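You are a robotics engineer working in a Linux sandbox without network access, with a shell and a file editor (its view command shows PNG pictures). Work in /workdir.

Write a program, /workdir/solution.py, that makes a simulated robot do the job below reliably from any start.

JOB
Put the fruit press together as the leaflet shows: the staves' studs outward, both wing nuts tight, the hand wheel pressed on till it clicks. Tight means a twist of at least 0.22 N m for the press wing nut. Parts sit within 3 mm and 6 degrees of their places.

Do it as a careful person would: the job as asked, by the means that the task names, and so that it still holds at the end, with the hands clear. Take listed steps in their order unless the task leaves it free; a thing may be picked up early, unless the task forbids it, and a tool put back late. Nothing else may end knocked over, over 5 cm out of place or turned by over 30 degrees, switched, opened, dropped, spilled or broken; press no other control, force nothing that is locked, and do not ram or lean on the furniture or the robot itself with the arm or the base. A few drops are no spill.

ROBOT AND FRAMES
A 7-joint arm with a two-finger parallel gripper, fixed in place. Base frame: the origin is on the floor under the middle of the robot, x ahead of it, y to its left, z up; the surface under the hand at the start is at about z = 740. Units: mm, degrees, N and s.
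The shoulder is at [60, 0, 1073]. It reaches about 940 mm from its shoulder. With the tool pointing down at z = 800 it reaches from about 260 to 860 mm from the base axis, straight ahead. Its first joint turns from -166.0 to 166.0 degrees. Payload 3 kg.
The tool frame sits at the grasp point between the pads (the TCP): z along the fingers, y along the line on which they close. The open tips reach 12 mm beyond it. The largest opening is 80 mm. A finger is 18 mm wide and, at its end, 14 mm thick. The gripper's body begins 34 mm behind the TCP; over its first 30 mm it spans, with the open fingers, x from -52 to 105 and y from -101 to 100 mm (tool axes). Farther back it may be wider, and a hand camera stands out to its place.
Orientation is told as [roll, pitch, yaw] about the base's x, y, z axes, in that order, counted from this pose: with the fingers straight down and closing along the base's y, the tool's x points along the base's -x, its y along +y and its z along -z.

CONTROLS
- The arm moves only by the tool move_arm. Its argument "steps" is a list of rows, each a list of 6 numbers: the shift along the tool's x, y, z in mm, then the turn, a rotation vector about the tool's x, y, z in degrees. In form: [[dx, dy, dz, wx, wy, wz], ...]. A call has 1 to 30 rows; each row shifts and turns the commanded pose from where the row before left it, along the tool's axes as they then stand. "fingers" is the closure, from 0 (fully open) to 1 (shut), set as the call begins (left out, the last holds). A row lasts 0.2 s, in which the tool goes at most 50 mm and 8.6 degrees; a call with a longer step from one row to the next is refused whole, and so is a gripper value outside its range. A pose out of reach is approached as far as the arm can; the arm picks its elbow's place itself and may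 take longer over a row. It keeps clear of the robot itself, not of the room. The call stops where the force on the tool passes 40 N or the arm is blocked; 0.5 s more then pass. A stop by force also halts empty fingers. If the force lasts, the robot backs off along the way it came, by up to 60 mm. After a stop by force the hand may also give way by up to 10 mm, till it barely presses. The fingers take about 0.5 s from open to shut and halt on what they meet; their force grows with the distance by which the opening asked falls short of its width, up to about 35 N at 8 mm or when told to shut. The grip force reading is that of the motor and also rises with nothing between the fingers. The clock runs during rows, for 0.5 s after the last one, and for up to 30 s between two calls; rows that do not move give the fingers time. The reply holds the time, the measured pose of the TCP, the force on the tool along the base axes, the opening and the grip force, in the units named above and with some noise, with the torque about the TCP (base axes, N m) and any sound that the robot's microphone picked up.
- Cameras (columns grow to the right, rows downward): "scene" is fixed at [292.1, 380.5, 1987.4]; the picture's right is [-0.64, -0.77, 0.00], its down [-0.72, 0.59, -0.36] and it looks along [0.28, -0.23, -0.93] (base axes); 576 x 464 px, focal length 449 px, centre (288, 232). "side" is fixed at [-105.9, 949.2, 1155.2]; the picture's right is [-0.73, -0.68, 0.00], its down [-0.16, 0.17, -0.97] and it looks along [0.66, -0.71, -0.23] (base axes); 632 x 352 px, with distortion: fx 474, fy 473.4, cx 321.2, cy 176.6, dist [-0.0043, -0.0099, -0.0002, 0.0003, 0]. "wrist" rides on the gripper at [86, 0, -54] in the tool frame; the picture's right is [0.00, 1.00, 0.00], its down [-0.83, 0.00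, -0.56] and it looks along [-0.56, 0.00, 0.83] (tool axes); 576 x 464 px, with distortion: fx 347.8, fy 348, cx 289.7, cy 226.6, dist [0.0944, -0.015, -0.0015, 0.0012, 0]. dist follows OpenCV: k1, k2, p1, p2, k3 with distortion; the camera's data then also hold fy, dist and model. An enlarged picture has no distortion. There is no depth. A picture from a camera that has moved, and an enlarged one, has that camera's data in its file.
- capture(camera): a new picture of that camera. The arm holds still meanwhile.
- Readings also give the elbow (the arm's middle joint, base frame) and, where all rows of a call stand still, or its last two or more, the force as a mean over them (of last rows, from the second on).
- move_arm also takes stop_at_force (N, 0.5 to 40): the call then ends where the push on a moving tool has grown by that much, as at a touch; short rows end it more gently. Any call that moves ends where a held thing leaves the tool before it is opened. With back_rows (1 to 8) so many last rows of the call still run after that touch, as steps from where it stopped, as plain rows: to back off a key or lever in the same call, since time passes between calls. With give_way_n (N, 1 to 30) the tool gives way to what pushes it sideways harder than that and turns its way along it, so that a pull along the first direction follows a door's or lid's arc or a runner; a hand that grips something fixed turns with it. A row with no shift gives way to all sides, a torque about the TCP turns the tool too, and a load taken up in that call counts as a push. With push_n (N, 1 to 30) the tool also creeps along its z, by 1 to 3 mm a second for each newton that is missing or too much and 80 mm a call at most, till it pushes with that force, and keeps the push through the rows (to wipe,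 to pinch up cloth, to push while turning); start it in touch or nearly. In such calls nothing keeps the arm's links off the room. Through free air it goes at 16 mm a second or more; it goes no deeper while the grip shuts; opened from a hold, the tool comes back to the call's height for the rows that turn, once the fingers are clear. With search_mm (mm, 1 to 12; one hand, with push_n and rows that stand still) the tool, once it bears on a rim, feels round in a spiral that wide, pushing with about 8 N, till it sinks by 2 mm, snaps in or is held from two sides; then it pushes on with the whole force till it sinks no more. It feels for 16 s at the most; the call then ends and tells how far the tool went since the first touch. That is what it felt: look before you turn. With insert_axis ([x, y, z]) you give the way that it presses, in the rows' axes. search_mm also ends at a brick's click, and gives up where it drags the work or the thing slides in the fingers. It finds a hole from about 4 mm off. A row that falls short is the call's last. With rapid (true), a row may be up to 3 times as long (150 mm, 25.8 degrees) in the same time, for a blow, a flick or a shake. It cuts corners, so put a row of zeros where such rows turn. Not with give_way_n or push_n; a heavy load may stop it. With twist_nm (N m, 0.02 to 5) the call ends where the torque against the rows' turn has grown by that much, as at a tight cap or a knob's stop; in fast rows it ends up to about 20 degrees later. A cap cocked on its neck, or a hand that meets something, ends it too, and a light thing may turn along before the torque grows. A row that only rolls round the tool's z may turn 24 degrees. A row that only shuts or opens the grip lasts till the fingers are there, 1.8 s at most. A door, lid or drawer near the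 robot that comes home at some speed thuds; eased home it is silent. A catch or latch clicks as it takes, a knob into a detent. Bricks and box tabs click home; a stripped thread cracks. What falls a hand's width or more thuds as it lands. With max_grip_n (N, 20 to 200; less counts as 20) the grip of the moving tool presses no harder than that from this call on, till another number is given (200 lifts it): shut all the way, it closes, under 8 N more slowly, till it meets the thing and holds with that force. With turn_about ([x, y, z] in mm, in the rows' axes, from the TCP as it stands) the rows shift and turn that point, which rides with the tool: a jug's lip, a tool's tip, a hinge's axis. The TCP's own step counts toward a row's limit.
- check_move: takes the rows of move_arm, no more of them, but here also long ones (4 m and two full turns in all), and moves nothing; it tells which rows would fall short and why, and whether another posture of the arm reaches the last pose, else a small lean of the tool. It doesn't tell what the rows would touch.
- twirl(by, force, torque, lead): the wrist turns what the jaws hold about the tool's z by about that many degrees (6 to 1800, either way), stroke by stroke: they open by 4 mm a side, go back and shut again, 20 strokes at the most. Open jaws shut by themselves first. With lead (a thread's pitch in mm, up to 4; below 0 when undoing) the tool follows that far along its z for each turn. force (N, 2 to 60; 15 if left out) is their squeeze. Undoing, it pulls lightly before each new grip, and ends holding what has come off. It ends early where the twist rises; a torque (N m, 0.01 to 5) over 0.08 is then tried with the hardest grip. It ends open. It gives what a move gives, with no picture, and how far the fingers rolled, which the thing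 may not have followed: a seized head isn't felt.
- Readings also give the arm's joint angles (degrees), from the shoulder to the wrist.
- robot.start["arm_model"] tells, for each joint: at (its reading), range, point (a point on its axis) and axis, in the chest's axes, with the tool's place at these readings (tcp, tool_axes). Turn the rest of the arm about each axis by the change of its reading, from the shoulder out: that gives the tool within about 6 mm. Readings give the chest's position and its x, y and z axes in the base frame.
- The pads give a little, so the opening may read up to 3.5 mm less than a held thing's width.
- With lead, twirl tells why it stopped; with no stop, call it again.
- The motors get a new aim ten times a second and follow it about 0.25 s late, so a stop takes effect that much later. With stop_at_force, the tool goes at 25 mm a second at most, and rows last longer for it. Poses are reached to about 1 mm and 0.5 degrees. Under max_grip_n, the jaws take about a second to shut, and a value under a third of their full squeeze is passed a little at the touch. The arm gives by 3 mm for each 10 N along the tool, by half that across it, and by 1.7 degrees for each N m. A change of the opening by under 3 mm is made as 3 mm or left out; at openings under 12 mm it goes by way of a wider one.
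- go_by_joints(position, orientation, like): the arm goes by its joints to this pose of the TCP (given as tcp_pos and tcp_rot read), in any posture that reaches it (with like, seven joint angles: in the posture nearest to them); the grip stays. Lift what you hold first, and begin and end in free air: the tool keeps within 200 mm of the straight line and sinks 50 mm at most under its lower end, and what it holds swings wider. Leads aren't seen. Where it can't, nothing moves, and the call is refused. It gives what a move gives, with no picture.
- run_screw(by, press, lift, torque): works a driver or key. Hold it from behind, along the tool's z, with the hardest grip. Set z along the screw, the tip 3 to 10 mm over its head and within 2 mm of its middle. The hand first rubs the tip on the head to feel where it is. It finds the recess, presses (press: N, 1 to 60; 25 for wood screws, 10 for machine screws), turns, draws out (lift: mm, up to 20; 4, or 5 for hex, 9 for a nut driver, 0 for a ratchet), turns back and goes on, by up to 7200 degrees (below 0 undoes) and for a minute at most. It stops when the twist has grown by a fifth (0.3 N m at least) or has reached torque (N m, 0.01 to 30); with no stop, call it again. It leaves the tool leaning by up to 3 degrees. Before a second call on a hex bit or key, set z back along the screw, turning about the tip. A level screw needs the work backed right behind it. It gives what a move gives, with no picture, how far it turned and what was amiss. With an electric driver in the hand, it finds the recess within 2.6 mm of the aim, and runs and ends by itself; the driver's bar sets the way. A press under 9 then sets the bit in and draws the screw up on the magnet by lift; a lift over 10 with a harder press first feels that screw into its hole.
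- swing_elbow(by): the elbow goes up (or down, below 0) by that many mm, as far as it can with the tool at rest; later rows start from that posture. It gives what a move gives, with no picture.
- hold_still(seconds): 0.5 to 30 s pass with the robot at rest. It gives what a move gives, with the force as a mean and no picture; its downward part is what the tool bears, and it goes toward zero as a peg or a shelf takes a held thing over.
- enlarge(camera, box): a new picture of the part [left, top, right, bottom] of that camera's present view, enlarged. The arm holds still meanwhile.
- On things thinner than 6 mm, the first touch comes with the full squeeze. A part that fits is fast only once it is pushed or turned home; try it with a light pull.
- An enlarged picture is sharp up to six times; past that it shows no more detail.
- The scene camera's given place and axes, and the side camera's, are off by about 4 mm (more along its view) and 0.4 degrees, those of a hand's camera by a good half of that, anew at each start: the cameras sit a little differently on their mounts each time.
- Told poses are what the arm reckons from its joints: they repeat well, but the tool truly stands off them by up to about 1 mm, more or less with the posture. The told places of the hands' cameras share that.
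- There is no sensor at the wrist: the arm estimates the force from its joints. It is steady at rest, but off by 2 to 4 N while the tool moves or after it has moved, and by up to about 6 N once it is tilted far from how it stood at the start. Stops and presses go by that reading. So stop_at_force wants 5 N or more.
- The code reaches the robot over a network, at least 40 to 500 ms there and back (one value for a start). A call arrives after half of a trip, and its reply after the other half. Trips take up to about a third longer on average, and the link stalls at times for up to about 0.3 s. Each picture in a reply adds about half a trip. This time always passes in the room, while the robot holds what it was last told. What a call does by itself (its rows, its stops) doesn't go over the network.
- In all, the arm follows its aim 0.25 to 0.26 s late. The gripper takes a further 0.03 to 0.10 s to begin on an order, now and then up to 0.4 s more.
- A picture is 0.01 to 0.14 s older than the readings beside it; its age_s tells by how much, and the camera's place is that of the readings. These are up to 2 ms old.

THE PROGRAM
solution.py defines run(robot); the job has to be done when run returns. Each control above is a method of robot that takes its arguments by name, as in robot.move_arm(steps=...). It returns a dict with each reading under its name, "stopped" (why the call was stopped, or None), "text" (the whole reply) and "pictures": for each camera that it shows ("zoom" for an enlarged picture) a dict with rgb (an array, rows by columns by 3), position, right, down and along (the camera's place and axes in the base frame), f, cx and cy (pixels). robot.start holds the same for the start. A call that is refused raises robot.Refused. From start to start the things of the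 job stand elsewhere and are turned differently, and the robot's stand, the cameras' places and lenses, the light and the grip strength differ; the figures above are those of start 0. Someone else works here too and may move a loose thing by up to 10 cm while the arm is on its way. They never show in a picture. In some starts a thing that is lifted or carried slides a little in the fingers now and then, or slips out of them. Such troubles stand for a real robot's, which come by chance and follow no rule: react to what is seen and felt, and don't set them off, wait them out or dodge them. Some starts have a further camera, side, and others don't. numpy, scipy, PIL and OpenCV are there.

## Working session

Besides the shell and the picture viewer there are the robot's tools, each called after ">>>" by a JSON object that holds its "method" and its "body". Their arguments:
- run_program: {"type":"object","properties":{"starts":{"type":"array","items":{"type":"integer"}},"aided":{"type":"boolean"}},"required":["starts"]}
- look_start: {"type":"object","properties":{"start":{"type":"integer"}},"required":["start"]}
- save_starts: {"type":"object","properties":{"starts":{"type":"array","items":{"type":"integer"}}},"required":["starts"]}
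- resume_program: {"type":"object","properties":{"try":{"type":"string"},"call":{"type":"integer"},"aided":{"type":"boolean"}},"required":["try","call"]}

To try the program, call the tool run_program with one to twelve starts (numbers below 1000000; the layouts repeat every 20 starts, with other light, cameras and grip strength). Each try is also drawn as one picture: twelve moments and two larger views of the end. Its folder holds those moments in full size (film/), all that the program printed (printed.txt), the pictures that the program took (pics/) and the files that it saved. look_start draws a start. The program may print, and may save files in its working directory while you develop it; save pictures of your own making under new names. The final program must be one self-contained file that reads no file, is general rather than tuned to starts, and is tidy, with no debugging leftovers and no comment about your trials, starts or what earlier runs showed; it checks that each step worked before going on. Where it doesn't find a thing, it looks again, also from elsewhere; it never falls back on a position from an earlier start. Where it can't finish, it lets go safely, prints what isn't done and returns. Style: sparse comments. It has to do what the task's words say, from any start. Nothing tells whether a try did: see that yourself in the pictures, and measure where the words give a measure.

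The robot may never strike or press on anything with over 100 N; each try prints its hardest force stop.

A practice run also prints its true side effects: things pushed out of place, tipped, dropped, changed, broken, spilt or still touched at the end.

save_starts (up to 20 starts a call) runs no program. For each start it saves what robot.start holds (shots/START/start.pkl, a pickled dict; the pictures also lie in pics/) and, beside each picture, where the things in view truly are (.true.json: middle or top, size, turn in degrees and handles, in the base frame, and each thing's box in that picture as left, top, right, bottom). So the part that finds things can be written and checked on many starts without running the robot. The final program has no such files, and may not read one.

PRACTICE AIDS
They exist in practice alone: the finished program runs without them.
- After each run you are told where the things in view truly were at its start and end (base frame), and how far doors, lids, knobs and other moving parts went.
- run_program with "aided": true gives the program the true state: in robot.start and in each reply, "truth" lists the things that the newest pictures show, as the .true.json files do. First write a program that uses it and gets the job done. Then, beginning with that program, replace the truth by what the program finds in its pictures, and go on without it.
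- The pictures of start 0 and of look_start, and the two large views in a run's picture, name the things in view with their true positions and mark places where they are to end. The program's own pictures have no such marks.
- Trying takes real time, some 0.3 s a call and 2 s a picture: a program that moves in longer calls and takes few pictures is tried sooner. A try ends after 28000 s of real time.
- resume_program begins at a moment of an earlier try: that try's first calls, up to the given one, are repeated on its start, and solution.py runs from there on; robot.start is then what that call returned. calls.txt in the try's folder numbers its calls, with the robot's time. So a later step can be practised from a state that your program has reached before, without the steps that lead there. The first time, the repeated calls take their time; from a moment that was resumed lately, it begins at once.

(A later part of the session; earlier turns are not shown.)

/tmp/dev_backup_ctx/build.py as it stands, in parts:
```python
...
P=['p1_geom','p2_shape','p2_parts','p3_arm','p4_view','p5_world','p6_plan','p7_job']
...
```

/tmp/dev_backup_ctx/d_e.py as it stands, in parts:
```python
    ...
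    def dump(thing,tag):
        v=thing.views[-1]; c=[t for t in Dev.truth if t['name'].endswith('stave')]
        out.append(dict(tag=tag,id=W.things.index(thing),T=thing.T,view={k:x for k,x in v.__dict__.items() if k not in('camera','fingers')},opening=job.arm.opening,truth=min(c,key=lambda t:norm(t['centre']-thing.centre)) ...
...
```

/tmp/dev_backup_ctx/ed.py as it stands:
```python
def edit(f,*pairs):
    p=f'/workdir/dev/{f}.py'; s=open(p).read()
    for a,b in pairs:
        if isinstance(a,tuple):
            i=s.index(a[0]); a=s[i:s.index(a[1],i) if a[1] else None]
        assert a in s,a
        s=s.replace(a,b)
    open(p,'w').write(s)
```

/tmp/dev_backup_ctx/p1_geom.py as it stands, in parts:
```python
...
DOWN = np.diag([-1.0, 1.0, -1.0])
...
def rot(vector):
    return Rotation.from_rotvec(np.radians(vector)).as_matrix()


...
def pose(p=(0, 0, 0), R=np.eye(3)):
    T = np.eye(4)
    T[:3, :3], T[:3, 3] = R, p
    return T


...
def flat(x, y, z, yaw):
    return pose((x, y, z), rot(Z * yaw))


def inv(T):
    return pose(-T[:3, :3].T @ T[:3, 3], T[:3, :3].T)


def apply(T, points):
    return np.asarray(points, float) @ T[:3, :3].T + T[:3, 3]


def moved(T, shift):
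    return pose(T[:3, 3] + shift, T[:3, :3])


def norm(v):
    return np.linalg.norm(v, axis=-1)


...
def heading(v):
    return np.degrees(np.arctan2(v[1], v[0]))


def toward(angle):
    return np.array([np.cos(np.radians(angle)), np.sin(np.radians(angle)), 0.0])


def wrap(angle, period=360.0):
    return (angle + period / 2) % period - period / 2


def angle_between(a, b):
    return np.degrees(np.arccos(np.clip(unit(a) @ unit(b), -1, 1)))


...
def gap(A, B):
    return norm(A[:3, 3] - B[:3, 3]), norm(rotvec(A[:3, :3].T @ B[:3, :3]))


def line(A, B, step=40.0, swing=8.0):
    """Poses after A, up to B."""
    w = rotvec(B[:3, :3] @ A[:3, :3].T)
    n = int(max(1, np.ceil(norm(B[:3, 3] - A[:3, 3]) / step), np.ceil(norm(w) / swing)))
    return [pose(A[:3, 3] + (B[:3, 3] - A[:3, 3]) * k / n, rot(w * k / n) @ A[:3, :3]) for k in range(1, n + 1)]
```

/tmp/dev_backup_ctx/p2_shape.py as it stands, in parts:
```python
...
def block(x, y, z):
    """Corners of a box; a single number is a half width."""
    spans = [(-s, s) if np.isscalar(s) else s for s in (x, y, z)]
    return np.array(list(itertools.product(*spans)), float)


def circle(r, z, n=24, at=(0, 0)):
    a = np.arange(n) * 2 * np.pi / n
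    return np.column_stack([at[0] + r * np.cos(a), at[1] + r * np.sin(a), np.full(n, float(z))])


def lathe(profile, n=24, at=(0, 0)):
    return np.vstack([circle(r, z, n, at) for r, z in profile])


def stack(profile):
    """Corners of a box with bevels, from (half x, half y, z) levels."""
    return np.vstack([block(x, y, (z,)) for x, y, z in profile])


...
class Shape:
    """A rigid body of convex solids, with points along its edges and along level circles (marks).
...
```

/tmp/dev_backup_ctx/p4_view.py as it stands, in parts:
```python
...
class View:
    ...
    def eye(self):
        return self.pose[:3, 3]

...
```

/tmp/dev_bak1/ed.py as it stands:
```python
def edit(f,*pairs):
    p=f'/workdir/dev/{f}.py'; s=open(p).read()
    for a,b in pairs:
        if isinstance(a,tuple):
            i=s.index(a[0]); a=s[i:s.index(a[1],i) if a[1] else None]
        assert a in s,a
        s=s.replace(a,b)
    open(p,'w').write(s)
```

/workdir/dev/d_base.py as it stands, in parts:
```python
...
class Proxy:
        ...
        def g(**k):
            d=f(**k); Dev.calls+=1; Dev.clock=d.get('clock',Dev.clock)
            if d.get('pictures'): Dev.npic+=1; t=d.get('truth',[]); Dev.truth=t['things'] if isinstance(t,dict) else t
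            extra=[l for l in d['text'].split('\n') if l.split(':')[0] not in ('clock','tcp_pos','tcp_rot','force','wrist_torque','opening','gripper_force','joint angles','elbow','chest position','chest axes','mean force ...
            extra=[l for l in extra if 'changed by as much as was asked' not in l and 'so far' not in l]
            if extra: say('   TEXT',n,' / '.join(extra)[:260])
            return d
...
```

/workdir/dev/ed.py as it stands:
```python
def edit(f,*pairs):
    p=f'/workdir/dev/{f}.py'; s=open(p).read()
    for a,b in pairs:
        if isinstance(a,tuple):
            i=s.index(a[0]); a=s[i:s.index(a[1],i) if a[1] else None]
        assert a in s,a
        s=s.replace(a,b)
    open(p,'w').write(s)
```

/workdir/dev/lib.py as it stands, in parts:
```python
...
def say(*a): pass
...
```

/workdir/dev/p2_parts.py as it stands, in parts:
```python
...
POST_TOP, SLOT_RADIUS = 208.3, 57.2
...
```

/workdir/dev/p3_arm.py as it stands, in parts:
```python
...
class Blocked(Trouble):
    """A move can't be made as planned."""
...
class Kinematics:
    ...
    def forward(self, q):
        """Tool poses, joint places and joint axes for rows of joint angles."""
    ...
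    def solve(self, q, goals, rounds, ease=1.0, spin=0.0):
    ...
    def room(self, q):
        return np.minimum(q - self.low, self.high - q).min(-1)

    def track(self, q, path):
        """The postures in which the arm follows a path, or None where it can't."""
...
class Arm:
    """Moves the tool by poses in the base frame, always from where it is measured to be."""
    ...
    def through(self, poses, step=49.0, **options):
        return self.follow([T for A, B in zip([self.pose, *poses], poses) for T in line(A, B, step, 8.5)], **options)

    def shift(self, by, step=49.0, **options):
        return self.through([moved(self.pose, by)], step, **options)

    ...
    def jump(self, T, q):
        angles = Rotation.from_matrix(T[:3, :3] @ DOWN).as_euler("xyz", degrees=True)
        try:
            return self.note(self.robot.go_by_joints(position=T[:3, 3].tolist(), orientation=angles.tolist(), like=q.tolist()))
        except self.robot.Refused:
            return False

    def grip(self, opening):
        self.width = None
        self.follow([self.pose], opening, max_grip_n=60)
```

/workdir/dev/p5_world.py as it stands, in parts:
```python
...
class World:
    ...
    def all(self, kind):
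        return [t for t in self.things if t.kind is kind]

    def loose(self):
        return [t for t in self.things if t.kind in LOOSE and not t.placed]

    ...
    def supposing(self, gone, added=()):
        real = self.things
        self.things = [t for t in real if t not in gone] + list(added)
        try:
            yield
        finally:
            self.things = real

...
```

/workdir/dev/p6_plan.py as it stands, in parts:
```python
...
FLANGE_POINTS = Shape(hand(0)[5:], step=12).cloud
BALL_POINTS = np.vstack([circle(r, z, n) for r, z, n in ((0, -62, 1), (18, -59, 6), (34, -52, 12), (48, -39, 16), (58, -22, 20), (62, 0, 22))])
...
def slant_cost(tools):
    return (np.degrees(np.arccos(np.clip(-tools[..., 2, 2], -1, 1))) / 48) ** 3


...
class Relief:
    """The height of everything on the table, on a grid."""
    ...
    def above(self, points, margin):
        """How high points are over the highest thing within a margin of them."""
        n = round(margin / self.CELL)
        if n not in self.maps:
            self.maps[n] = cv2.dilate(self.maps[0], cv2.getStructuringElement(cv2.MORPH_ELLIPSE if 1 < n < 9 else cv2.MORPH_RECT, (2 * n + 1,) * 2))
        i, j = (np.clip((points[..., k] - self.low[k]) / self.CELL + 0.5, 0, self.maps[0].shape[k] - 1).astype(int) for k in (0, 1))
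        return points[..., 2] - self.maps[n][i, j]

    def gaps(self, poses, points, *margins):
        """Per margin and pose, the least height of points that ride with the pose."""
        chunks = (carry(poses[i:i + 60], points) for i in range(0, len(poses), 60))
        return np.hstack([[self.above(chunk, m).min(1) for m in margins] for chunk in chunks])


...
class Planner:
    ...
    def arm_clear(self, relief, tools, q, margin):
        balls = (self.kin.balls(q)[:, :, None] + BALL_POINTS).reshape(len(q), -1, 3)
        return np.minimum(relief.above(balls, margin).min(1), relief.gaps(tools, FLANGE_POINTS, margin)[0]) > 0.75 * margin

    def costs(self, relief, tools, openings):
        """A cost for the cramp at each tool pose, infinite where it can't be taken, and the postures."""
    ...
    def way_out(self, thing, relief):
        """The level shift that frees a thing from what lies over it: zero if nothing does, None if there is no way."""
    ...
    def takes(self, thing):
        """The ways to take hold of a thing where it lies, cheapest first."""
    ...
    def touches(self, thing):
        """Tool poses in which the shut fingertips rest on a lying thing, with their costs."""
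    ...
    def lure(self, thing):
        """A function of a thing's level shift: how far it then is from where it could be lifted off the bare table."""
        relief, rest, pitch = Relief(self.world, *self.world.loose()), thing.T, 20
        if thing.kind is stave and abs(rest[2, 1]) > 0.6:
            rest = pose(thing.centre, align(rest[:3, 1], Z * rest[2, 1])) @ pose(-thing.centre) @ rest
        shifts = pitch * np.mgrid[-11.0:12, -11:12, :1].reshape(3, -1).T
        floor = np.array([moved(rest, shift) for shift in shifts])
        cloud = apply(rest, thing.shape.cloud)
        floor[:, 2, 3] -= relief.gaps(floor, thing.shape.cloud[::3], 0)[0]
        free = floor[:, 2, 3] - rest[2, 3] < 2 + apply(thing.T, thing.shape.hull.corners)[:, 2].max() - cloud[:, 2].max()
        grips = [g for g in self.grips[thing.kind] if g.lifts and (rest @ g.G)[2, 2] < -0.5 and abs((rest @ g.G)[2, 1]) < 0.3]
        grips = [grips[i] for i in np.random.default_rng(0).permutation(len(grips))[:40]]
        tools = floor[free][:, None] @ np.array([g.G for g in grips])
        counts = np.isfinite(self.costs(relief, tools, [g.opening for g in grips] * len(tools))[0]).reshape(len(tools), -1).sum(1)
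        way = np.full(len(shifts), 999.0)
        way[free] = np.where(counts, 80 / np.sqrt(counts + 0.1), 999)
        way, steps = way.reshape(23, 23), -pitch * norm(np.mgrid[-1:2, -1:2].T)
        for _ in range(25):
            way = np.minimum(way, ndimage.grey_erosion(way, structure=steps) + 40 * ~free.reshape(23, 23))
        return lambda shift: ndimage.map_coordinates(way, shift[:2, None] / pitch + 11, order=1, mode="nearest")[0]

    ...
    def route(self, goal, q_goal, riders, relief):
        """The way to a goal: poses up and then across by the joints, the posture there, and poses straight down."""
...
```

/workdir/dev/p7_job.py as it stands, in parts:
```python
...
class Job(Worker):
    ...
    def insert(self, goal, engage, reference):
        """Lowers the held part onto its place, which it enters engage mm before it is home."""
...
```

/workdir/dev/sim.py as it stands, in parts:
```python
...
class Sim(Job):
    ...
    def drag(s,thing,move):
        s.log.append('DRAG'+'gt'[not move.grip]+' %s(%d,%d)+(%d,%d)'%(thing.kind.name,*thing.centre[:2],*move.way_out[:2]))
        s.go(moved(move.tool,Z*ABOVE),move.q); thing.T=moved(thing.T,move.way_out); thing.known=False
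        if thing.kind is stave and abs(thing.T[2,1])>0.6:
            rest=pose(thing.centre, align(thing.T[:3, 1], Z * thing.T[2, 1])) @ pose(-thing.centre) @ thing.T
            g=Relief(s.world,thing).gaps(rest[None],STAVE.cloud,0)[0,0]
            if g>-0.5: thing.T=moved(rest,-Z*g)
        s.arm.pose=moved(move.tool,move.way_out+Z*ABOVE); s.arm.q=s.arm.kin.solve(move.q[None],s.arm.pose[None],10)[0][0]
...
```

```bash
cd /workdir; cat > /tmp/k3.py <<'E'
import sys; sys.path.insert(0,'/workdir/dev')
from sim import *
def posture(self, goals, sw):
    goals = np.asarray(goals)
    azimuth = heading((goals[:, :3, 3] - 200 * goals[:, :3, 2] - self.shoulder).T)
    q = np.tile([0, 15, sw, 100, 0, 60, 0.0], (len(goals), 1)); q[:,1]=55; q[:,3]=70
    q[:, 0], q[:, 6] = azimuth, azimuth - heading(goals[:, :3, 1].T) + 90
    q, ok = self.solve(q, goals, 20, ease=(1, 1, 0.05, 1, 1, 1, 1), spin=np.eye(7)[6] * 720)
    middle = (self.low[6] + self.high[6]) / 2
    q[:, 6] = middle + wrap(q[:, 6] - middle)
    return q, ok & (self.room(q) > 5) & (q[:, 3] > 32)
for n,i in ((2,16),(18,12),(8,6),(19,11),(4,16),(11,11),(13,14)):
    s=Sim(n); W=s.world; P=s.planner; t=W.things[i]
    with W.supposing([u for u in W.loose() if u is not t]):
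        r=[]
        for sw in (-90,-60,-30,0,30,60,90):
            P.kin.posture=lambda g: posture(P.kin,g,sw)
            r.append((len(P.touches(t)),len(P.takes(t))))
        print(n,r,flush=True)
E
OMP_NUM_THREADS=1 python3 /tmp/k3.py; cat dev/d_base.py; cat dev/build.py
```

```text
2 [(0, 0), (5, 0), (0, 0), (0, 0), (0, 0), (0, 0), (0, 0)]
18 [(0, 0), (21, 0), (3, 0), (2, 0), (1, 0), (0, 0), (0, 0)]
8 [(0, 0), (0, 0), (0, 0), (0, 0), (0, 0), (0, 0), (0, 0)]
19 [(0, 0), (1, 0), (1, 0), (4, 0), (23, 0), (22, 0), (0, 0)]
4 [(0, 0), (2, 0), (2, 0), (4, 0), (7, 0), (18, 0), (0, 0)]
11 [(0, 0), (389, 0), (215, 0), (52, 0), (39, 0), (33, 0), (0, 0)]
13 [(0, 0), (3, 0), (5, 0), (9, 0), (8, 0), (16, 0), (0, 0)]

# ---- dev
import time, pickle, traceback, os
np.set_printoptions(precision=1, suppress=True, linewidth=200)
class Dev: out=None; t0=time.time(); calls=0; clock=0; truth=[]; npic=0; ck=0
def say(*x):
    if Dev.out: print('%.0f c%d p%d'%(Dev.clock,Dev.calls,Dev.npic),*['%.2f'%v if isinstance(v,float) else v for v in x],file=Dev.out,flush=True)
def check(thing):
    c=[t for t in Dev.truth if t['name'].endswith(thing.kind.name)]
    if c:
        t=min(c,key=lambda t:norm(t['centre']-thing.centre))
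        say('   truth',thing.kind.name,'err',thing.centre-t['centre'],'tilt %.1f/%s'%(angle_between(thing.T[:3,2],Z),t['tilt']),'yaw %.1f'%wrap(heading(thing.T[:3,0])+180-t['yaw']))
def checkpoint(job):
    Dev.ck+=1
    st=dict(things=[(t.kind.name,t.T,t.placed) for t in job.world.things],error=job.camera.error,table=job.camera.table,start=Dev.start,calls=Dev.calls,q=job.arm.q,pose=job.arm.pose)
    pickle.dump(st,open('ck%d.pkl'%Dev.calls,'wb')); say('CHECKPOINT',Dev.calls)
class Proxy:
    def __init__(s,r,start=None): s.r=r; s.start=start or r.start; s.Refused=r.Refused; Dev.start={k:(v if k!='pictures' else {'wrist':v['wrist'],'scene':v['scene']}) for k,v in s.start.items()}
    def __getattr__(s,n):
        f=getattr(s.r,n)
        def g(**k):
            d=f(**k); Dev.calls+=1; Dev.clock=d.get('clock',Dev.clock)
            if d.get('pictures'): Dev.npic+=1; t=d.get('truth',[]); Dev.truth=t['things'] if isinstance(t,dict) else t
            extra=[l for l in d['text'].split('\n') if l.split(':')[0] not in ('clock','tcp_pos','tcp_rot','force','wrist_torque','opening','gripper_force','joint angles','elbow','chest position','chest axes','mean force','truth',"joints allow a turn about the tool's z of") and not d.get('pictures')]
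            extra=[l for l in extra if 'changed by as much as was asked' not in l and 'so far' not in l]
            if extra: say('   TEXT',n,' / '.join(extra)[:260])
            return d
        return g
def restore(robot,path):
    st=pickle.load(open(path,'rb')); job=Job(Proxy(robot,st['start'])); K={k.name:k for k in LOOSE+[press,rack,leaflet,basket]}
    for n,T,placed in st['things']: job.world.things.append(Thing(K[n],T)); job.world.things[-1].placed=placed
    job.camera.error,job.camera.table=st['error'],st['table']
    job.arm.note(robot.start); Dev.calls=st['calls']; return job
_run=run
def run(robot):
    Dev.out=open('log.txt','w'); Dev.t0=time.time()
    try: main(robot)
    except Exception: say('EXC',traceback.format_exc()); print('EXC',traceback.format_exc()[-300:])
    say('END',time.time()-Dev.t0)
def main(robot): _run(Proxy(robot))
import sys,re
P=['p1_geom','p2_shape','p2_parts','p3_arm','p4_view','p5_world','p6_plan','p7_job']
src='\n\n\n'.join(open(f'/workdir/dev/{n}.py').read().strip('\n') for n in P)+'\n'
if sys.argv[1:]==['final']:
    src=''.join(l for l in src.splitlines(True) if not l.rstrip().endswith('#dev'))
else:
    for n in ['d_base']+sys.argv[1:]: src+='\n'+open(f'/workdir/dev/{n}.py').read()
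compile(src,'solution.py','exec'); open('/workdir/solution.py','w').write(src); print(len(src.splitlines()),'lines')
```

```bash
cd /workdir; python3 - <<'E'
import sys; sys.path.insert(0,'/workdir/dev')
from sim import *
b=Sim(11).base; print(b[:3,3],heading(b[:,0]))
open('/workdir/dev/d_p.py','w').write('''
def main(robot):
    robot=Proxy(robot); arm=Arm(robot); kin=arm.kin
    base=flat(%.2f,%.2f,740,%.2f); top=apply(base,(0,112,POST_TOP)); out=heading(top-kin.shoulder); F,L=toward(out),toward(out+90)
    R=rot(Z*out)@rot(Y*-35)@rot(Z*180)@DOWN
    T0=pose(top+F*190+Z*0,R); q,ok=kin.posture(T0[None]); off=T0[:3,3]-kin.forward(q)[1][0,4]
    say(q,ok,off)
    arm.shift(Z*60); arm.jump(moved(T0,Z*60-F*60),kin.posture(moved(T0,Z*60-F*60)[None])[0][0]); arm.grip(0)
    res=[]
    for a in (-50,-25,0,30,60,90,115):
        for s in ((-62,-50,-35,0,35,70,105,122,135) if a<40 else (-55,-40,0,40,55,75)):
            w=top-F*a-L*s; out2=heading(w-kin.shoulder); Rz=rot(Z*(out2-out))
            T=pose(w+Rz@off,Rz@R); hi=90 if a<40 else 165; lo=-10 if a<40 else 20
            arm.through([moved(arm.pose,Z*(T[2,3]+hi+10-arm.pose[2,3])),moved(T,Z*hi)])
            arm.shift(Z*(lo-hi),4,stop_at_force=7)
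            Tq,pts,ax=kin.forward(arm.q[None]); pts=pts[0]+arm.pose[:3,3]-Tq[0,:3,3]; ax=ax[0]
            d=top-pts[4]; fa=ax[4]*np.sign(ax[4]@F)
            say(a,s,'link5',np.array([d@fa,d@ax[5],d@np.cross(fa,ax[5])]),'tool',apply(inv(arm.pose),top),arm.force,(arm.reply['stopped'] or '')[:30])
            res.append((a,s,arm.q,arm.pose,arm.force,arm.reply['stopped']))
    pickle.dump((res,top),open('probe.pkl','wb'))
    arm.shift(Z*150)
    T=pose(apply(base,(-100,-330,250)),rot(Z*-25)@rot(Y*-30)@DOWN)
    for sw in (-60,60):
        q=kin.posture(T[None])[0]; q[0,2]=sw; q,ok=kin.solve(q,T[None],40,ease=(1,1,0.02,1,1,1,1))
        arm.jump(T,q[0]); say('want',q[0],ok,'got',arm.q)
        for by in (Z*-120,X*80,Y*60,X*-80,Y*-60,Z*120):
            p=kin.track(arm.q,line(arm.pose,moved(arm.pose,by),20)); arm.shift(by,20); say(by,arm.q,'pred',None if p is None else p[-1])
'''%(b[0,3],b[1,3],heading(b[:,0])))
E
python3 dev/build.py d_p
```

```text
[690.    49.22 740.02] -0.02683996006293725
1787 lines
```

>>> {"method": "run_program", "body": {"starts": [11], "aided": true}}

```text
start 11: the program ran to its end; ended at 428 s after 140 calls; force stops 0; side effects: none; picture: runs/027_start11/film.png
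truly, at the start (base frame, mm): stave ring middle [547.0, -272.0, 751.0], turned -80.0 degrees; basket stave middle [650.0, 208.0, 759.0], turned -85.0 degrees; basket stave middle [836.0, 252.0, 746.0], turned -7.0 degrees; basket stave middle [686.0, 558.0, 746.0], turned 90.0 degrees; basket stave middle [821.0, 132.0, 746.0], turned -157.0 degrees; basket stave middle [500.0, 293.0, 758.0], turned 125.0 degrees; basket stave middle [474.0, 356.0, 746.0], turned 75.0 degrees; basket stave middle [707.0, 430.0, 753.0], turned -36.0 degrees; basket stave middle [565.0, -14.0, 751.0], turned -61.0 degrees; basket hoop middle [778.0, -200.0, 749.0], turned 4.0 degrees; press yoke middle [811.0, 445.0, 789.0], turned -90.0 degrees; post sleeve middle [715.0, 385.0, 810.0], turned -90.0 degrees; post sleeve middle [715.0, 285.0, 810.0], turned -90.0 degrees; press wing nut middle [594.0, -422.0, 749.0], turned -4.0 degrees; press wing nut middle [498.0, -93.0, 749.0], turned -89.0 degrees; hand wheel middle [767.0, -389.0, 755.0], turned 139.0 degrees
truly, at the end (base frame, mm): stave ring middle [547.0, -272.0, 751.0], turned -80.0 degrees; basket stave middle [650.0, 208.0, 759.0], turned -85.0 degrees; basket stave middle [836.0, 252.0, 746.0], turned -7.0 degrees; basket stave middle [686.0, 558.0, 746.0], turned 90.0 degrees; basket stave middle [821.0, 132.0, 746.0], turned -157.0 degrees; basket stave middle [500.0, 293.0, 758.0], turned 125.0 degrees; basket stave middle [474.0, 356.0, 746.0], turned 75.0 degrees; basket stave middle [707.0, 430.0, 753.0], turned -36.0 degrees; basket stave middle [565.0, -14.0, 751.0], turned -61.0 degrees; basket hoop middle [778.0, -200.0, 749.0], turned 4.0 degrees; press yoke middle [811.0, 445.0, 789.0], turned -90.0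 degrees; post sleeve middle [715.0, 385.0, 810.0], turned -90.0 degrees; post sleeve middle [715.0, 285.0, 810.0], turned -90.0 degrees; press wing nut middle [594.0, -422.0, 749.0], turned -4.0 degrees; press wing nut middle [498.0, -93.0, 749.0], turned -89.0 degrees; hand wheel middle [767.0, -389.0, 755.0], turned 139.0 degrees
```

```bash
cd /workdir; cut -d' ' -f4- runs/027_start11/log.txt | grep -v TEXT | sed 's/  */ /g' | cut -c1-150; grep TEXT runs/027_start11/log.txt | cut -c1-200 | cut -d' ' -f7- | sort | uniq -c | sort -rn | head -5
```

```text
[[ 14.4 47.8 0. 77.9 0. 19.3 -180. ]] [ True] [ 184.9 47.3 -119.1]
-50 -62 link5 [-54.5 -53.7 -18.8] tool [-127.4 58.7 -246.9] [0.7 1.9 2.2] 
-50 -50 link5 [-52.6 -40.2 -18.1] tool [-125.4 45.5 -246.4] [2.2 2.8 0.5] 
-50 -35 link5 [-51.6 -28.6 -16.5] tool [-125.4 31.5 -245.7] [1.1 1.1 1.1] 
-50 0 link5 [-40. 2.2 -32.7] tool [-134.8 1.9 -229.3] [1.3 1.9 1. ] stopped in row 23: the arm was
-50 35 link5 [-42.2 2. -28.7] tool [-132. 2.3 -233. ] [0.5 1.7 1.7] stopped in row 3: the arm was 
-50 70 link5 [-42.3 2.3 -29.1] tool [-132.7 1.8 -232.6] [ 0.8 1.9 -0.3] stopped in row 3: the arm was 
-50 105 link5 [-53.3 100.6 -39.2] tool [-151.8 -96.5 -233.4] [1.9 1.5 0.3] stopped in row 23: the arm was
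-50 122 link5 [-60.9 115.5 -28.1] tool [-148. -112.6 -241.4] [1.7 2.1 1.7] 
-50 135 link5 [-61.4 123.4 -42.8] tool [-158.4 -122.8 -233. ] [0.5 2. 0. ] 
-25 -62 link5 [-31.5 -54.9 -12.7] tool [-106.4 60.3 -233.5] [1.9 2. 1.6] 
-25 -50 link5 [-11.6 -44.2 -37.7] tool [-125.6 48.8 -206.2] [0.9 1.5 1.5] stopped in row 19: the arm was
-25 -35 link5 [ -4.1 -25.6 -49.8] tool [-134.7 33. -195.1] [1.3 2.1 0.8] stopped in row 18: the arm was
-25 0 link5 [ 3.3 10.9 -50.4] tool [-135.3 -0.1 -187.9] [-0.8 1.7 -0.8] stopped in row 16: the arm was
-25 35 link5 [ 3.6 45.7 -50.7] tool [-138.6 -32.8 -187.1] [-0.1 1.6 0.1] stopped in row 15: the arm was
-25 70 link5 [ 4.7 81.8 -51.4] tool [-142.8 -67. -184.5] [1.9 0.4 1.2] stopped in row 12: the arm was
-25 105 link5 [-14.2 117.4 -37.2] tool [-140. -103.2 -207.2] [0.8 2.7 1.2] stopped in row 18: the arm was
-25 122 link5 [-38.4 129.4 -5.4] tool [-119.9 -117.3 -241. ] [2.7 1.4 0.3] 
-25 135 link5 [-43.8 138.6 -5.5] tool [-123.7 -126.3 -245.6] [-0.3 1.9 1.1] 
0 -62 link5 [ 13.7 -41.3 -38.8] tool [-112.4 64.2 -184.3] [1.8 2.1 1.2] stopped in row 17: the arm was
0 -50 link5 [ 20.3 -25.5 -43.4] tool [-117.7 49.7 -176.4] [1.3 1.5 0.5] stopped in row 16: the arm was
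0 -35 link5 [ 25.2 -8.4 -42.4] tool [-117.7 34.4 -171.7] [0.6 1.7 0.8] stopped in row 15: the arm was
0 0 link5 [ 33. 26.3 -37.9] tool [-119.1 0.8 -165.6] [ 0.7 2. -1.2] stopped in row 13: the arm was
0 35 link5 [ 44.3 62.3 -42.6] tool [-127.6 -33.5 -152.6] [ 1.4 1.9 -0.5] stopped in row 12: the arm was
0 70 link5 [ 38.5 97.6 -36.8] tool [-130.7 -69.9 -159.4] [1.4 1.1 1.5] stopped in row 9: the arm was 
0 105 link5 [ 12.1 131. -5.4] tool [-117.6 -106.9 -193.8] [1.4 1.5 2.5] stopped in row 18: the force o
0 122 link5 [-16.6 142.3 25.5] tool [-100. -121.7 -229.6] [0.3 1.6 1.2] 
0 135 link5 [-18.9 152.7 23.8] tool [-105.7 -130.8 -231.3] [1. 1.8 0.9] 
30 -62 link5 [ 47.4 -30.4 -35. ] tool [ -93.6 70.7 -154. ] [0.8 1.9 1.3] stopped in row 17: the arm was
30 -50 link5 [ 43.2 -15.5 -23.3] tool [ -89.7 51.9 -160. ] [0.5 2.1 0.7] stopped in row 14: the arm was
30 -35 link5 [ 56. -0.4 -21.2] tool [ -90.3 37.6 -147.8] [1.4 3.1 0.5] stopped in row 16: the arm was
30 0 link5 [49.7 32. -1.6] tool [ -85.9 1. -158. ] [2.9 3.3 1.5] stopped in row 15: the arm was
30 35 link5 [62.6 68.1 15.4] tool [ -84.5 -36.6 -148.1] [ 1.4 1.7 -0.4] stopped in row 16: the arm was
30 70 link5 [ 45. 101. 27.6] tool [ -87.9 -71.7 -168.4] [0.9 2.2 1.8] stopped in row 16: the arm was
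30 105 link5 [ 10.4 130.7 64. ] tool [ -73.1 -111. -207.9] [0.2 2.3 1.2] 
30 122 link5 [ 5.7 145.5 67.2] tool [ -76.8 -125.6 -213. ] [ 1.3 2.1 -0.1] 
30 135 link5 [ 22.8 162.4 48.2] tool [ -96.7 -135.2 -195.4] [1.6 1.9 0.8] stopped in row 21: the arm was
60 -55 link5 [ 50.9 -20. 6. ] tool [ -52.9 58.6 -157. ] [0.9 1.6 0.3] 
60 -40 link5 [53. -8.5 9.3] tool [ -56.1 44.6 -155.9] [1.6 2.4 1.9] 
60 0 link5 [54.4 25.5 43.1] tool [ -46.8 -0.8 -157.4] [1. 2.7 1.7] 
60 40 link5 [56.1 64.4 56.8] tool [ -54.1 -42.8 -158.4] [1.8 1.2 0.6] 
60 55 link5 [57.3 81.5 63.1] tool [ -57.3 -60.5 -158.8] [0.7 1.2 0.2] 
60 75 link5 [54.7 99.6 76.7] tool [ -56.3 -82.3 -161.3] [0.8 1.6 1.5] 
90 -55 link5 [ 68.1 -29.2 17.7] tool [ -33.8 63.3 -140.3] [0. 1.3 5.2] 
90 -40 link5 [ 70.7 -16.8 30.9] tool [ -31.2 45.7 -138.4] [0.9 1.6 1.4] stopped in row 7: the force on
90 0 link5 [100.8 27.1 39.4] tool [ -45.9 0.4 -111.5] [1.1 3.1 0.5] stopped in row 30: the force o
90 40 link5 [84. 60.3 77.2] tool [ -38. -47. -131.2] [2.1 0.3 1.3] stopped in row 7: the force on
90 55 link5 [84.4 71.2 96.1] tool [ -36.3 -62.6 -129.9] [1.9 2. 1.1] stopped in row 5: the force on
90 75 link5 [ 71.9 89.2 109.7] tool [ -35.6 -86.1 -144.8] [0.3 2.7 0.5] 
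115 -55 link5 [ 80.1 -36.3 30.2] tool [ -9. 66.1 -127.6] [0.3 2.5 0.4] 
115 -40 link5 [100.6 -18.7 28.6] tool [ -21.9 49.5 -109.3] [1.5 2.8 1.1] stopped in row 4: the force on
115 0 link5 [158.9 33.9 17.1] tool [-55.5 -0.7 -53.4] [1.9 2.1 1.4] stopped in row 17: the force o
115 40 link5 [119.3 54. 89.6] tool [-28.3 -47.4 -96.9] [0.3 3.4 0.3] stopped in row 30: the force o
115 55 link5 [120. 70.7 100.2] tool [-31. -67.6 -96.9] [0.5 1. 1.4] stopped in row 29: the force o
115 75 link5 [101.6 82.3 129.3] tool [ -24.7 -91.9 -114.4] [ 1.2 0.9 -1.4] stopped in row 4: the force on
want [ 35.4 15.1 -60. 131.8 47.4 14.5 -38.7] [ True] got [ 32.8 14. -57.3 132.1 45.4 13.5 -37.4]
[ -0. -0. -120.] [ 8.7 28.4 -29.2 124.1 87.1 7.8 -73.9] pred [ 8.1 28.2 -28.6 124.1 86.7 7.6 -73.5]
[80. 0. 0.] [ 11.5 38.1 -32.4 112.4 71.8 12.4 -53.2] pred [ 11.7 38.1 -32.5 112.4 72.7 12.3 -53.9]
[ 0. 60. 0.] [ 18.9 35.9 -32.9 117. 72.6 8.6 -49.3] pred [ 18.4 35.7 -32.4 117.1 71.4 8.4 -48.3]
[-80. -0. -0.] [ 13. 25.5 -25.8 127.7 91. 2.3 -73.2] pred [ 13.7 25.6 -26.5 127.7 91.2 2.5 -73.1]
[ -0. -60. -0.] [ 7.9 28.2 -28.4 124.2 86.2 7.6 -73.3] pred [ 8.3 28.1 -28.7 124.2 86.7 7.6 -73.6]
[ 0. 0. 120.] [ 31.6 13.3 -56.1 132.5 43.3 13.1 -36. ] pred [ 29.8 12.8 -54.4 132.5 42.5 12.8 -35.6]
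want [-91.5 15. 59.9 132.9 -39. 12.1 25.5] [ True] got [-88.3 13.6 57.1 133.2 -34.2 11.4 22.2]
[ -0. -0. -120.] [-54.5 26.8 17.4 125.4 -74.4 -0.1 58.8] pred [-53.3 26.3 16.2 125.9 -72.6 -0.6 57.4]
[80. 0. 0.] [-53.3 35.5 24.2 113.2 -62.8 8.9 48.8] pred [-54. 35.7 24.7 113.1 -64.3 8.8 49.8]
[ 0. 60. 0.] [-46.4 31.8 21.1 116.9 -70.2 8.4 61.9] pred [-45.4 31.6 20.2 117. -68.8 8.2 61. ]
[-80. -0. -0.] [-44. 23.1 11.8 127.8 -86.9 -0.2 77.8] pred [-45.2 23.1 13. 127.8 -87. 0.4 77.6]
[ -0. -60. -0.] [-53.2 26.4 16.2 125.9 -72. -0.6 56.8] pred [-53.1 26.4 16. 125.7 -72.9 -0.7 57.8]
[ 0. 0. 120.] [-87.8 13.5 56.6 133.2 -33.6 11.4 21.8] pred [-87.2 13.3 56.1 133.3 -32.8 11.3 21. ]
END 872.39
      4 TEXT move_arm the wrist leant on something, up to 7 N
      2 TEXT move_arm the wrist leant on something, up to 32 N / stopped in row 2: the arm was blocked; the commanded pose is now the measured one
      2 TEXT move_arm the wrist leant on something, up to 20 N
      1 TEXT move_arm the wrist leant on something, up to 9 N
      1 TEXT move_arm the wrist leant on something, up to 6 N
```

```bash
cd /workdir; cat > /tmp/e3.py <<'E'
import sys; sys.path.insert(0,'/workdir/dev')
from ed import edit
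edit('p3_arm',
('def posture(self, goals):\n        """Elbow-up joint angles','def posture(self, goals, swivel=0):\n        """Elbow-up joint angles'),
('q = np.tile([0, 15, 0, 100, 0, 60, 0.0], (len(goals), 1))','q = np.tile([0, 15 + 0.7 * abs(swivel), swivel, 100 - abs(swivel) / 2, 0, 60, 0.0], (len(goals), 1))'),
('ease=(1, 1, 0.15, 1, 1, 1, 1)','ease=(1, 1, 0.1, 1, 1, 1, 1)'),
('        return q, ok & (self.room(q) > 5) & (q[:, 3] > 32)\n','        return q, ok & self.easy(q)\n'),
('    def track(self','    def easy(self, q):\n        return (self.room(q) > 5) & (q[:, 3] > 32)\n\n    def track(self'),
(('    def balls(self','def tool_pose'),'''    def balls(self, q):
        """Centres of the ARM_BALLS for rows of joint angles."""
        T, points, axes = self.forward(q)
        wrist, back, side = points[:, 4], axes[:, 4] * np.sign(((points[:, 3] - points[:, 4]) * axes[:, 4]).sum(1))[:, None], axes[:, 5]
        out = T[:, :3, 3] - 210 * T[:, :3, 2] - wrist
        return np.stack([wrist + back * b + side * s + out * o for b, s, o, _ in ARM_BALLS], axis=1)

    def strays(self, q, other):
        """How far apart the wrist and the forearm are in two postures."""
        return norm(np.subtract(*self.balls(np.array([q, other]))))[:5].max()


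'''))
edit('p2_parts',
('lathe([(55, -130), (66, -145), (66, -270), (48, -297)], 12)]','lathe([(50, -130), (50, -275), (38, -297)], 12), block((0, 90), 26, (-156, -105))]'),
('def hand(opening):','''# Balls that cover the wrist and the forearm: back from the wrist, along its axis, share of the way to the flange, radius.
ARM_BALLS = [(0, -3, 0, 54), (0, 38, 0, 55), (0, 80, 0, 54), (0, 0, 0.5, 55), (52, 78, 0, 43), (100, 72, 0, 46),
             (150, 45, 0, 60), (210, 5, 0, 62), (270, 0, 0, 62), (330, 0, 0, 65)]


def hand(opening):'''))
edit('p6_plan',
('BALL_POINTS = np.vstack([circle(r, z, n) for r, z, n in ((0, -62, 1), (18, -59, 6), (34, -52, 12), (48, -39, 16), (58, -22, 20), (62, 0, 22))])',
 'BALL_POINTS = np.multiply.outer([ball[3] for ball in ARM_BALLS], np.vstack(\n    [circle(np.sin(a), -np.cos(a), int(1 + 23 * np.sin(a))) for a in np.radians(range(0, 91, 15))]))'),
('FLANGE_POINTS = Shape(hand(0)[5:], step=12).cloud','FLANGE_POINTS = Shape(hand(0)[5:], step=10).cloud'),
(('    def costs(self','        tools = np.reshape'),'''    def costs(self, relief, tools, openings, start=None):
        """A cost for the cramp at each tool pose, infinite where it can't be taken, and the postures: fresh ones, or those that follow from start."""
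'''),
(('        index = np.flatnonzero(np.isfinite(cost))\n        if len(index):\n            q[index]','    def way_out'),
'''        index, by_hand, cost = np.flatnonzero(np.isfinite(cost)), cost + slant_cost(tools), np.full(len(tools), np.inf)
        for swivel in (0, -55, 55) if start is None else (0,):
            if len(index):
                found, ok = self.kin.posture(tools[index], swivel) if start is None else self.kin.solve(start[index], tools[index], 8)
                ok &= self.kin.easy(found)
                tight = self.arm_gaps(relief, tools[index], found, 8)
                strain = np.maximum(0, 45 - found[:, 3]) / 8 + np.maximum(0, 20 - self.kin.room(found)) / 8 + abs(swivel) / 14
                strain += 2 * (self.arm_gaps(relief, tools[index], found, 18) < 14)
                good = ok & (tight > 7)
                cost[index[good]], q[index[good]] = by_hand[index[good]] + strain[good], found[good]
                index = index[~good & (ok | bool(swivel))]
        return cost, q

'''),
(('    def arm_clear(self','    def costs('),'''    def arm_gaps(self, relief, tools, q, margin):
        balls = (np.float32(self.kin.balls(q))[:, :, None] + np.float32(BALL_POINTS)).reshape(len(q), -1, 3)
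        return np.minimum(relief.above(balls, margin).min(1), relief.gaps(tools, FLANGE_POINTS, margin)[0])

'''),
('self.arm_clear(relief, across, qs, 22).all():\n                return up + up[1:][-1:] + list(across[1:-1]) + down[-1:], q_down, down[::-1]',
 'self.arm_gaps(relief, across, qs, 26).min() > 18:\n                return up[1:], list(across[1:-1]) + down[-1:], q_down, down[::-1]'),
('"""The way to a goal: poses up and then across by the joints, the posture there, and poses straight down."""','"""The way to a goal: poses up, poses across by the joints, the posture there, and poses straight down."""'),
('            cramp, alive = np.array([m.cost for m in moves]), np.arange(len(moves))\n','            cramp, q, alive = np.array([m.cost for m in moves]), np.array([m.q for m in moves]), np.arange(len(moves))\n'),
('                cramp[alive] += self.costs(relief, pose(shift) @ tools[alive], openings[alive])[0] / 20\n','                cost, q[alive] = self.costs(relief, pose(shift) @ tools[alive], openings[alive], q[alive])\n                cramp[alive] += cost / 20\n'),
('cost = self.costs(Relief(self.world), tools, [move.grip.opening] * 4)[0]','cost = self.costs(Relief(self.world), tools, [move.grip.opening] * 4, np.array([move.q] * 4))[0]'),
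('slope = np.degrees(np.arcsin(tool[2, 1]))','slope = 90 - angle_between(tool[:3, 1], Z)'),
)
edit('p7_job',
(('        across, q_top, down = self.planner.route','        if len(down) > 1 or opening'),
'''        up, across, q_top, down = self.planner.route(T, q, riders, Relief(self.world, self.held))
        followed = arm.kin.track(arm.q, up + across)
        by_rows = followed is not None and arm.kin.strays(followed[-1], q_top) < 7
        there = arm.through(up + (up[-1:] + across) * by_rows) and by_rows
        if not there or arm.kin.strays(arm.q, q_top) > 12:
            if arm.reply["stopped"] and norm(arm.force) > 15:
                raise Blocked("the arm met something")
            arm.jump(down[0], q_top)
            say("jump", by_rows, there, arm.kin.strays(arm.q, q_top), arm.reply["stopped"]) #dev
            if gap(arm.pose, down[0])[0] > 12:
                arm.through(across if gap(arm.pose, across[0])[0] < 50 else down[:1])
'''))
E
python3 /tmp/e3.py; cat > /tmp/k4.py <<'E'
import sys; sys.path.insert(0,'/workdir/dev')
from sim import *
for n,i in ((2,16),(18,12),(8,6),(19,11),(4,16),(11,11),(13,14),(5,16)):
    s=Sim(n); W=s.world; P=s.planner; t=W.things[i]
    with W.supposing([u for u in W.loose() if u is not t]):
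        t0=time.time(); T=P.touches(t); K=P.takes(t); t1=time.time(); lure=P.lure(t); t2=time.time(); m=P.drag(t,lure)
        print(n,len(T),len(K),'sw',sum(abs(x.q[2])>25 for x in T),'lure %.0f'%lure(Z*0),m and (round(m.cost,1),m.way_out.round(),round(lure(m.way_out)),m.q.round()),'%.1f %.1f %.1f'%(t1-t0,t2-t1,time.time()-t2),flush=True)
E
OMP_NUM_THREADS=1 python3 /tmp/k4.py
```

```text
2 107 0 sw 51 lure 83 (np.float64(4.3), array([-42., -42.,   0.]), 30, array([ 5., 77.,  1., 47., 51., 39., 95.])) 1.4 1.1 4.1
18 259 0 sw 158 lure 83 (np.float64(4.6), array([-78.,  78.,   0.]), 34, array([  3.,  79.,  -0.,  38., -19.,  51., -32.])) 1.0 0.9 3.4
8 49 2 sw 13 lure 83 (np.float64(5.9), array([-40., -69.,   0.]), 43, array([  4.,  77.,   1.,  43.,  48.,  41., -81.])) 1.1 1.7 5.2
19 56 0 sw 36 lure 295 (np.float64(42.2), array([-42.,  42.,   0.]), 235, array([  15.,   76.,   -1.,   51.,  -25.,   23., -142.])) 1.0 0.7 3.3
4 31 0 sw 22 lure 83 (np.float64(5.5), array([-20.,  35.,   0.]), 44, array([ 8., 79.,  0., 38., 30., 63., -6.])) 1.3 0.6 4.0
11 613 8 sw 423 lure 56 (np.float64(0.3), array([-35.,  20.,   0.]), 25, array([ 23.,  76.,  -0.,  43., -31.,  60.,   5.])) 1.0 0.9 4.1
13 41 0 sw 16 lure 116 (np.float64(6.5), array([-61., -35.,   0.]), 43, array([-39.,  78.,   0.,  41.,  28.,  45., -64.])) 1.4 1.5 4.2
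5 2498 0 sw 64 lure 25 None 1.1 1.2 1.7
```

```bash
cd /workdir; cat > /tmp/e4.py <<'E'
import sys; sys.path.insert(0,'/workdir/dev')
from ed import edit
edit('p6_plan',
(('        floor = np.array([moved(rest, shift)','        grips = [g for g in self.grips[thing.kind] if g.lifts and (rest'),
'''        cloud = apply(rest, thing.shape.cloud[::3])
        gaps = relief.above(cloud + shifts[:, None], 0)
        free = -gaps.min(1) < 2 + apply(thing.T, thing.shape.hull.corners)[:, 2].max() - cloud[:, 2].max()
        level = free & (np.ptp((gaps - cloud[:, 2])[:, cloud[:, 2] < cloud[:, 2].min() + 7], axis=1) < 1)
        rests = np.array([moved(rest, shift - Z * drop) for shift, drop in zip(shifts[level], gaps[level].min(1))])
'''),
('tools = floor[free][:, None] @ np.array','tools = rests.reshape(-1, 1, 4, 4) @ np.array'),
('.reshape(len(tools), -1).sum(1)\n','.reshape(-1, len(grips)).sum(1)\n'),
('way[free] = np.where','way[level] = np.where'),
)
edit('sim',("'%.0f'%(thing.kind.name","'%.0f'%(thing.kind.name") if 0 else ("[:1100]","[:1100]"))
E
python3 /tmp/e4.py; export OMP_NUM_THREADS=1; (timeout 560 python3 dev/sim.py 2 5 8 19 > /tmp/s0.txt 2>&1 & timeout 560 python3 dev/sim.py 13 18 3 9 > /tmp/s1.txt 2>&1; wait); cat /tmp/s0.txt /tmp/s1.txt | uniq -c | cut -c6-700
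```

```text
 1 2 OK 36s DRAGt stave(914,125)+(-42,-42) | rin(453,-140)2* sta(545,-10)3* sta(564,488)7>(339,497) sta(340,495)2* sta(550,198)7>(467,-177) sta(466,-179)3* sta(464,223)8>(342,497) sta(340,495)4* sta(498,92)9>(464,-180) sta(466,-179)2* sta(500,342)7>(417,344) sta(415,345)4* sta(872,83)8>(415,295)L sta(415,345)6>(417,344) sta(415,345)3* sta(700,188)7>(380,381)L sta(415,345)7>(417,344) sta(415,345)4* hoo(750,-275)2* sle(718,235)4* sle(717,336)4* yok(813,270)3* nut(573,-360)8>(370,-404) nut(370,-404)5* nut(475,-325)10>(437,-332) nut(437,-332)5* whe(749,-464)2*
 1 5 OK 58s sta(854,89)11>(354,-344)L sle(691,461)5>(365,295) DRAGt stave(555,193)+(-144,38) DRAGt stave(733,362)+(15,-25) | rin(395,-83)3* sta(707,523)6>(480,-190)L sta(515,-154)6>(513,-156) sta(515,-154)2* sta(425,118)7>(513,-156) sta(515,-154)3* sta(628,210)4>(550,-119)L sta(390,-379)6>(388,-381) sta(390,-379)2* sta(507,470)9>(338,471) sta(340,470)2* sta(541,544)3>(305,434)L sta(340,470)6>(341,468) sta(340,470)2* sta(410,232)4>(375,434)L sta(340,470)8>(338,471) sta(340,470)2* sta(515,-154)10>(388,-379) sta(390,-379)2* sta(748,336)7>(290,470)L sta(340,470)7>(341,468) sta(340,470)4* hoo(778,-135)6* sle(365,295)4* sle(687,362)4* yok(826,370)3* nut(534,-302)8>(495,-254) nut(495,-254)5* n
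 1 8 OK 43s DRAGt yoke(956,120)+(-40,-69) | rin(556,-235)2* sta(585,356)3* sta(461,252)8>(366,393) sta(364,394)3* sta(602,277)3>(314,394)L sta(364,394)8>(363,396) sta(364,394)4* sta(839,225)4>(314,394)L sta(364,394)6>(366,393) sta(364,394)3* sta(527,106)9>(364,397) sta(364,394)3* sta(741,372)6>(364,344)L sta(364,394)8>(363,396) sta(364,394)2* sta(725,387)3>(414,394)L sta(364,394)6>(367,394) sta(364,394)2* sta(770,209)7>(414,394)L sta(364,394)6>(367,394) sta(364,394)3* hoo(782,-244)7* sle(660,260)4* sle(667,360)4* yok(916,51)5* nut(752,-373)5>(485,-243)L nut(489,-255)8>(489,-250) nut(489,-250)5* nut(825,-399)14>(486,-251) nut(486,-251)5* whe(571,-411)2*
 1 19 FAIL stave 8: no stave could be taken 99s DRAGt stave(895,252)+(-42,42) DRAGt stave(679,353)+(-50,0) DRAGt stave(583,688)+(-154,-41) sta(546,353)23>(305,479)L DRAGt stave(629,353)+(-160,0) | rin(455,43)2* sta(622,486)4* sta(525,559)9>(413,-356) sta(415,-355)3* sta(340,444)7>(342,493) sta(340,494)2* sta(469,353)8>(342,443) sta(340,444)3* sta(501,288)8>(417,343) sta(415,344)2* sta(429,647)6>(367,394) sta(365,394)3* sta(547,208)4>(415,294)L sta(415,344)5>(417,343) sta(415,344)3*
 8 Trying again: there is no free way.
 1 13 FAIL stave 8: the stave doesn't stay in its place 58s sta(642,-564)6>(591,108)L sle(744,-269)6>(-45,-528) DRAGt stave(748,-517)+(-60,-35) sta(687,-552)17>(732,106) DRAGt stave(934,-111)+(-113,113) | rin(258,-379)2* sta(732,108)2* sta(449,-198)8>(271,-458) sta(273,-457)4* sta(555,73)7>(555,70) sta(555,73)2* sta(821,1)8>(557,74) sta(555,73)2* sta(625,-108)8>(555,70) sta(555,73)2* sta(684,-77)14>(555,35) sta(555,37)4* sta(800,-244)11>(557,39) sta(555,37)2* sta(641,-290)10
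 1 18 OK 52s yok(825,169)13>(365,394) sle(698,277)7>(565,469) DRAGt stave(929,19)+(-63,63) | rin(477,-342)2* sta(465,-85)5>(464,-282) sta(465,-280)2* sta(436,126)8>(464,-282) sta(465,-280)3* sta(498,204)10>(464,-282) sta(465,-280)2* sta(570,-47)3>(430,-245)L sta(465,-280)7>(467,-279) sta(465,-280)2* sta(620,59)6>(430,-245)L sta(465,-280)6>(464,-282) sta(465,-280)3* sta(754,255)11>(415,-280)L sta(465,-280)8>(467,-279) sta(465,-280)2* sta(866,82)24>(467,-282) sta(465,-280)2* sta(706,101)10>(467,-282) sta(465,-280)3* hoo(746,-334)4* sle(565,469)5* sle(699,177)4* yok(365,394)3* nut(481,-570)8>(395,-380) nut(395,-380)5* nut(784,-461)11>(452,-327)L nut(440,-330)9>(445,-330) nut(445,-330)5* wh
 1 3 FAIL stave 8: no stave could be taken 28s sta(826,151)8>(330,-368)L | rin(517,-154)2* sta(505,235)8>(464,-155) sta(466,-154)2* sta(367,432)7>(367,398) sta(367,395)2* sta(366,-404)6>(364,-405) sta(366,-404)2* sta(387,235)7>(365,397) sta(367,395)2* sta(498,111)7>(368,394) sta(367,395)2* sta(525,477)10>(367,398) sta(367,395)2* sta(636,531)12>(367,345)L sta(417,345)6>(418,344) sta(417,345)3*
 1 9 OK 56s sta(873,222)17>(466,-230)L DRAGt stave(728,309)+(17,9) DRAGt stave(552,469)+(-115,31) DRAGt stave(745,319)+(25,14) sle(715,385)9>(415,-105) | rin(507,91)2* sta(449,234)6>(366,268) sta(365,269)2* sta(436,500)7>(363,271) sta(365,269)3* sta(384,464)7>(366,393) sta(365,394)2* sta(552,412)8>(363,396) sta(365,394)2* sta(687,609)6>(366,396) sta(365,394)3* sta(466,-280)9>(467,-278) sta(466,-280)2* sta(535,304)15>(416,343) sta(415,344)3* sta(771,334)10>(379,309)L sta(415,344)6>(416,343) sta(415,344)3* hoo(781,-122)2* sle(415,-105)6* sle(717,486)5* yok(826,420)4* nut(627,-223)10>(491,-259) nut(491,-259)5* nut(644,-295)9>(486,-254) nut(486,-254)5* whe(590,-77)2*
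```

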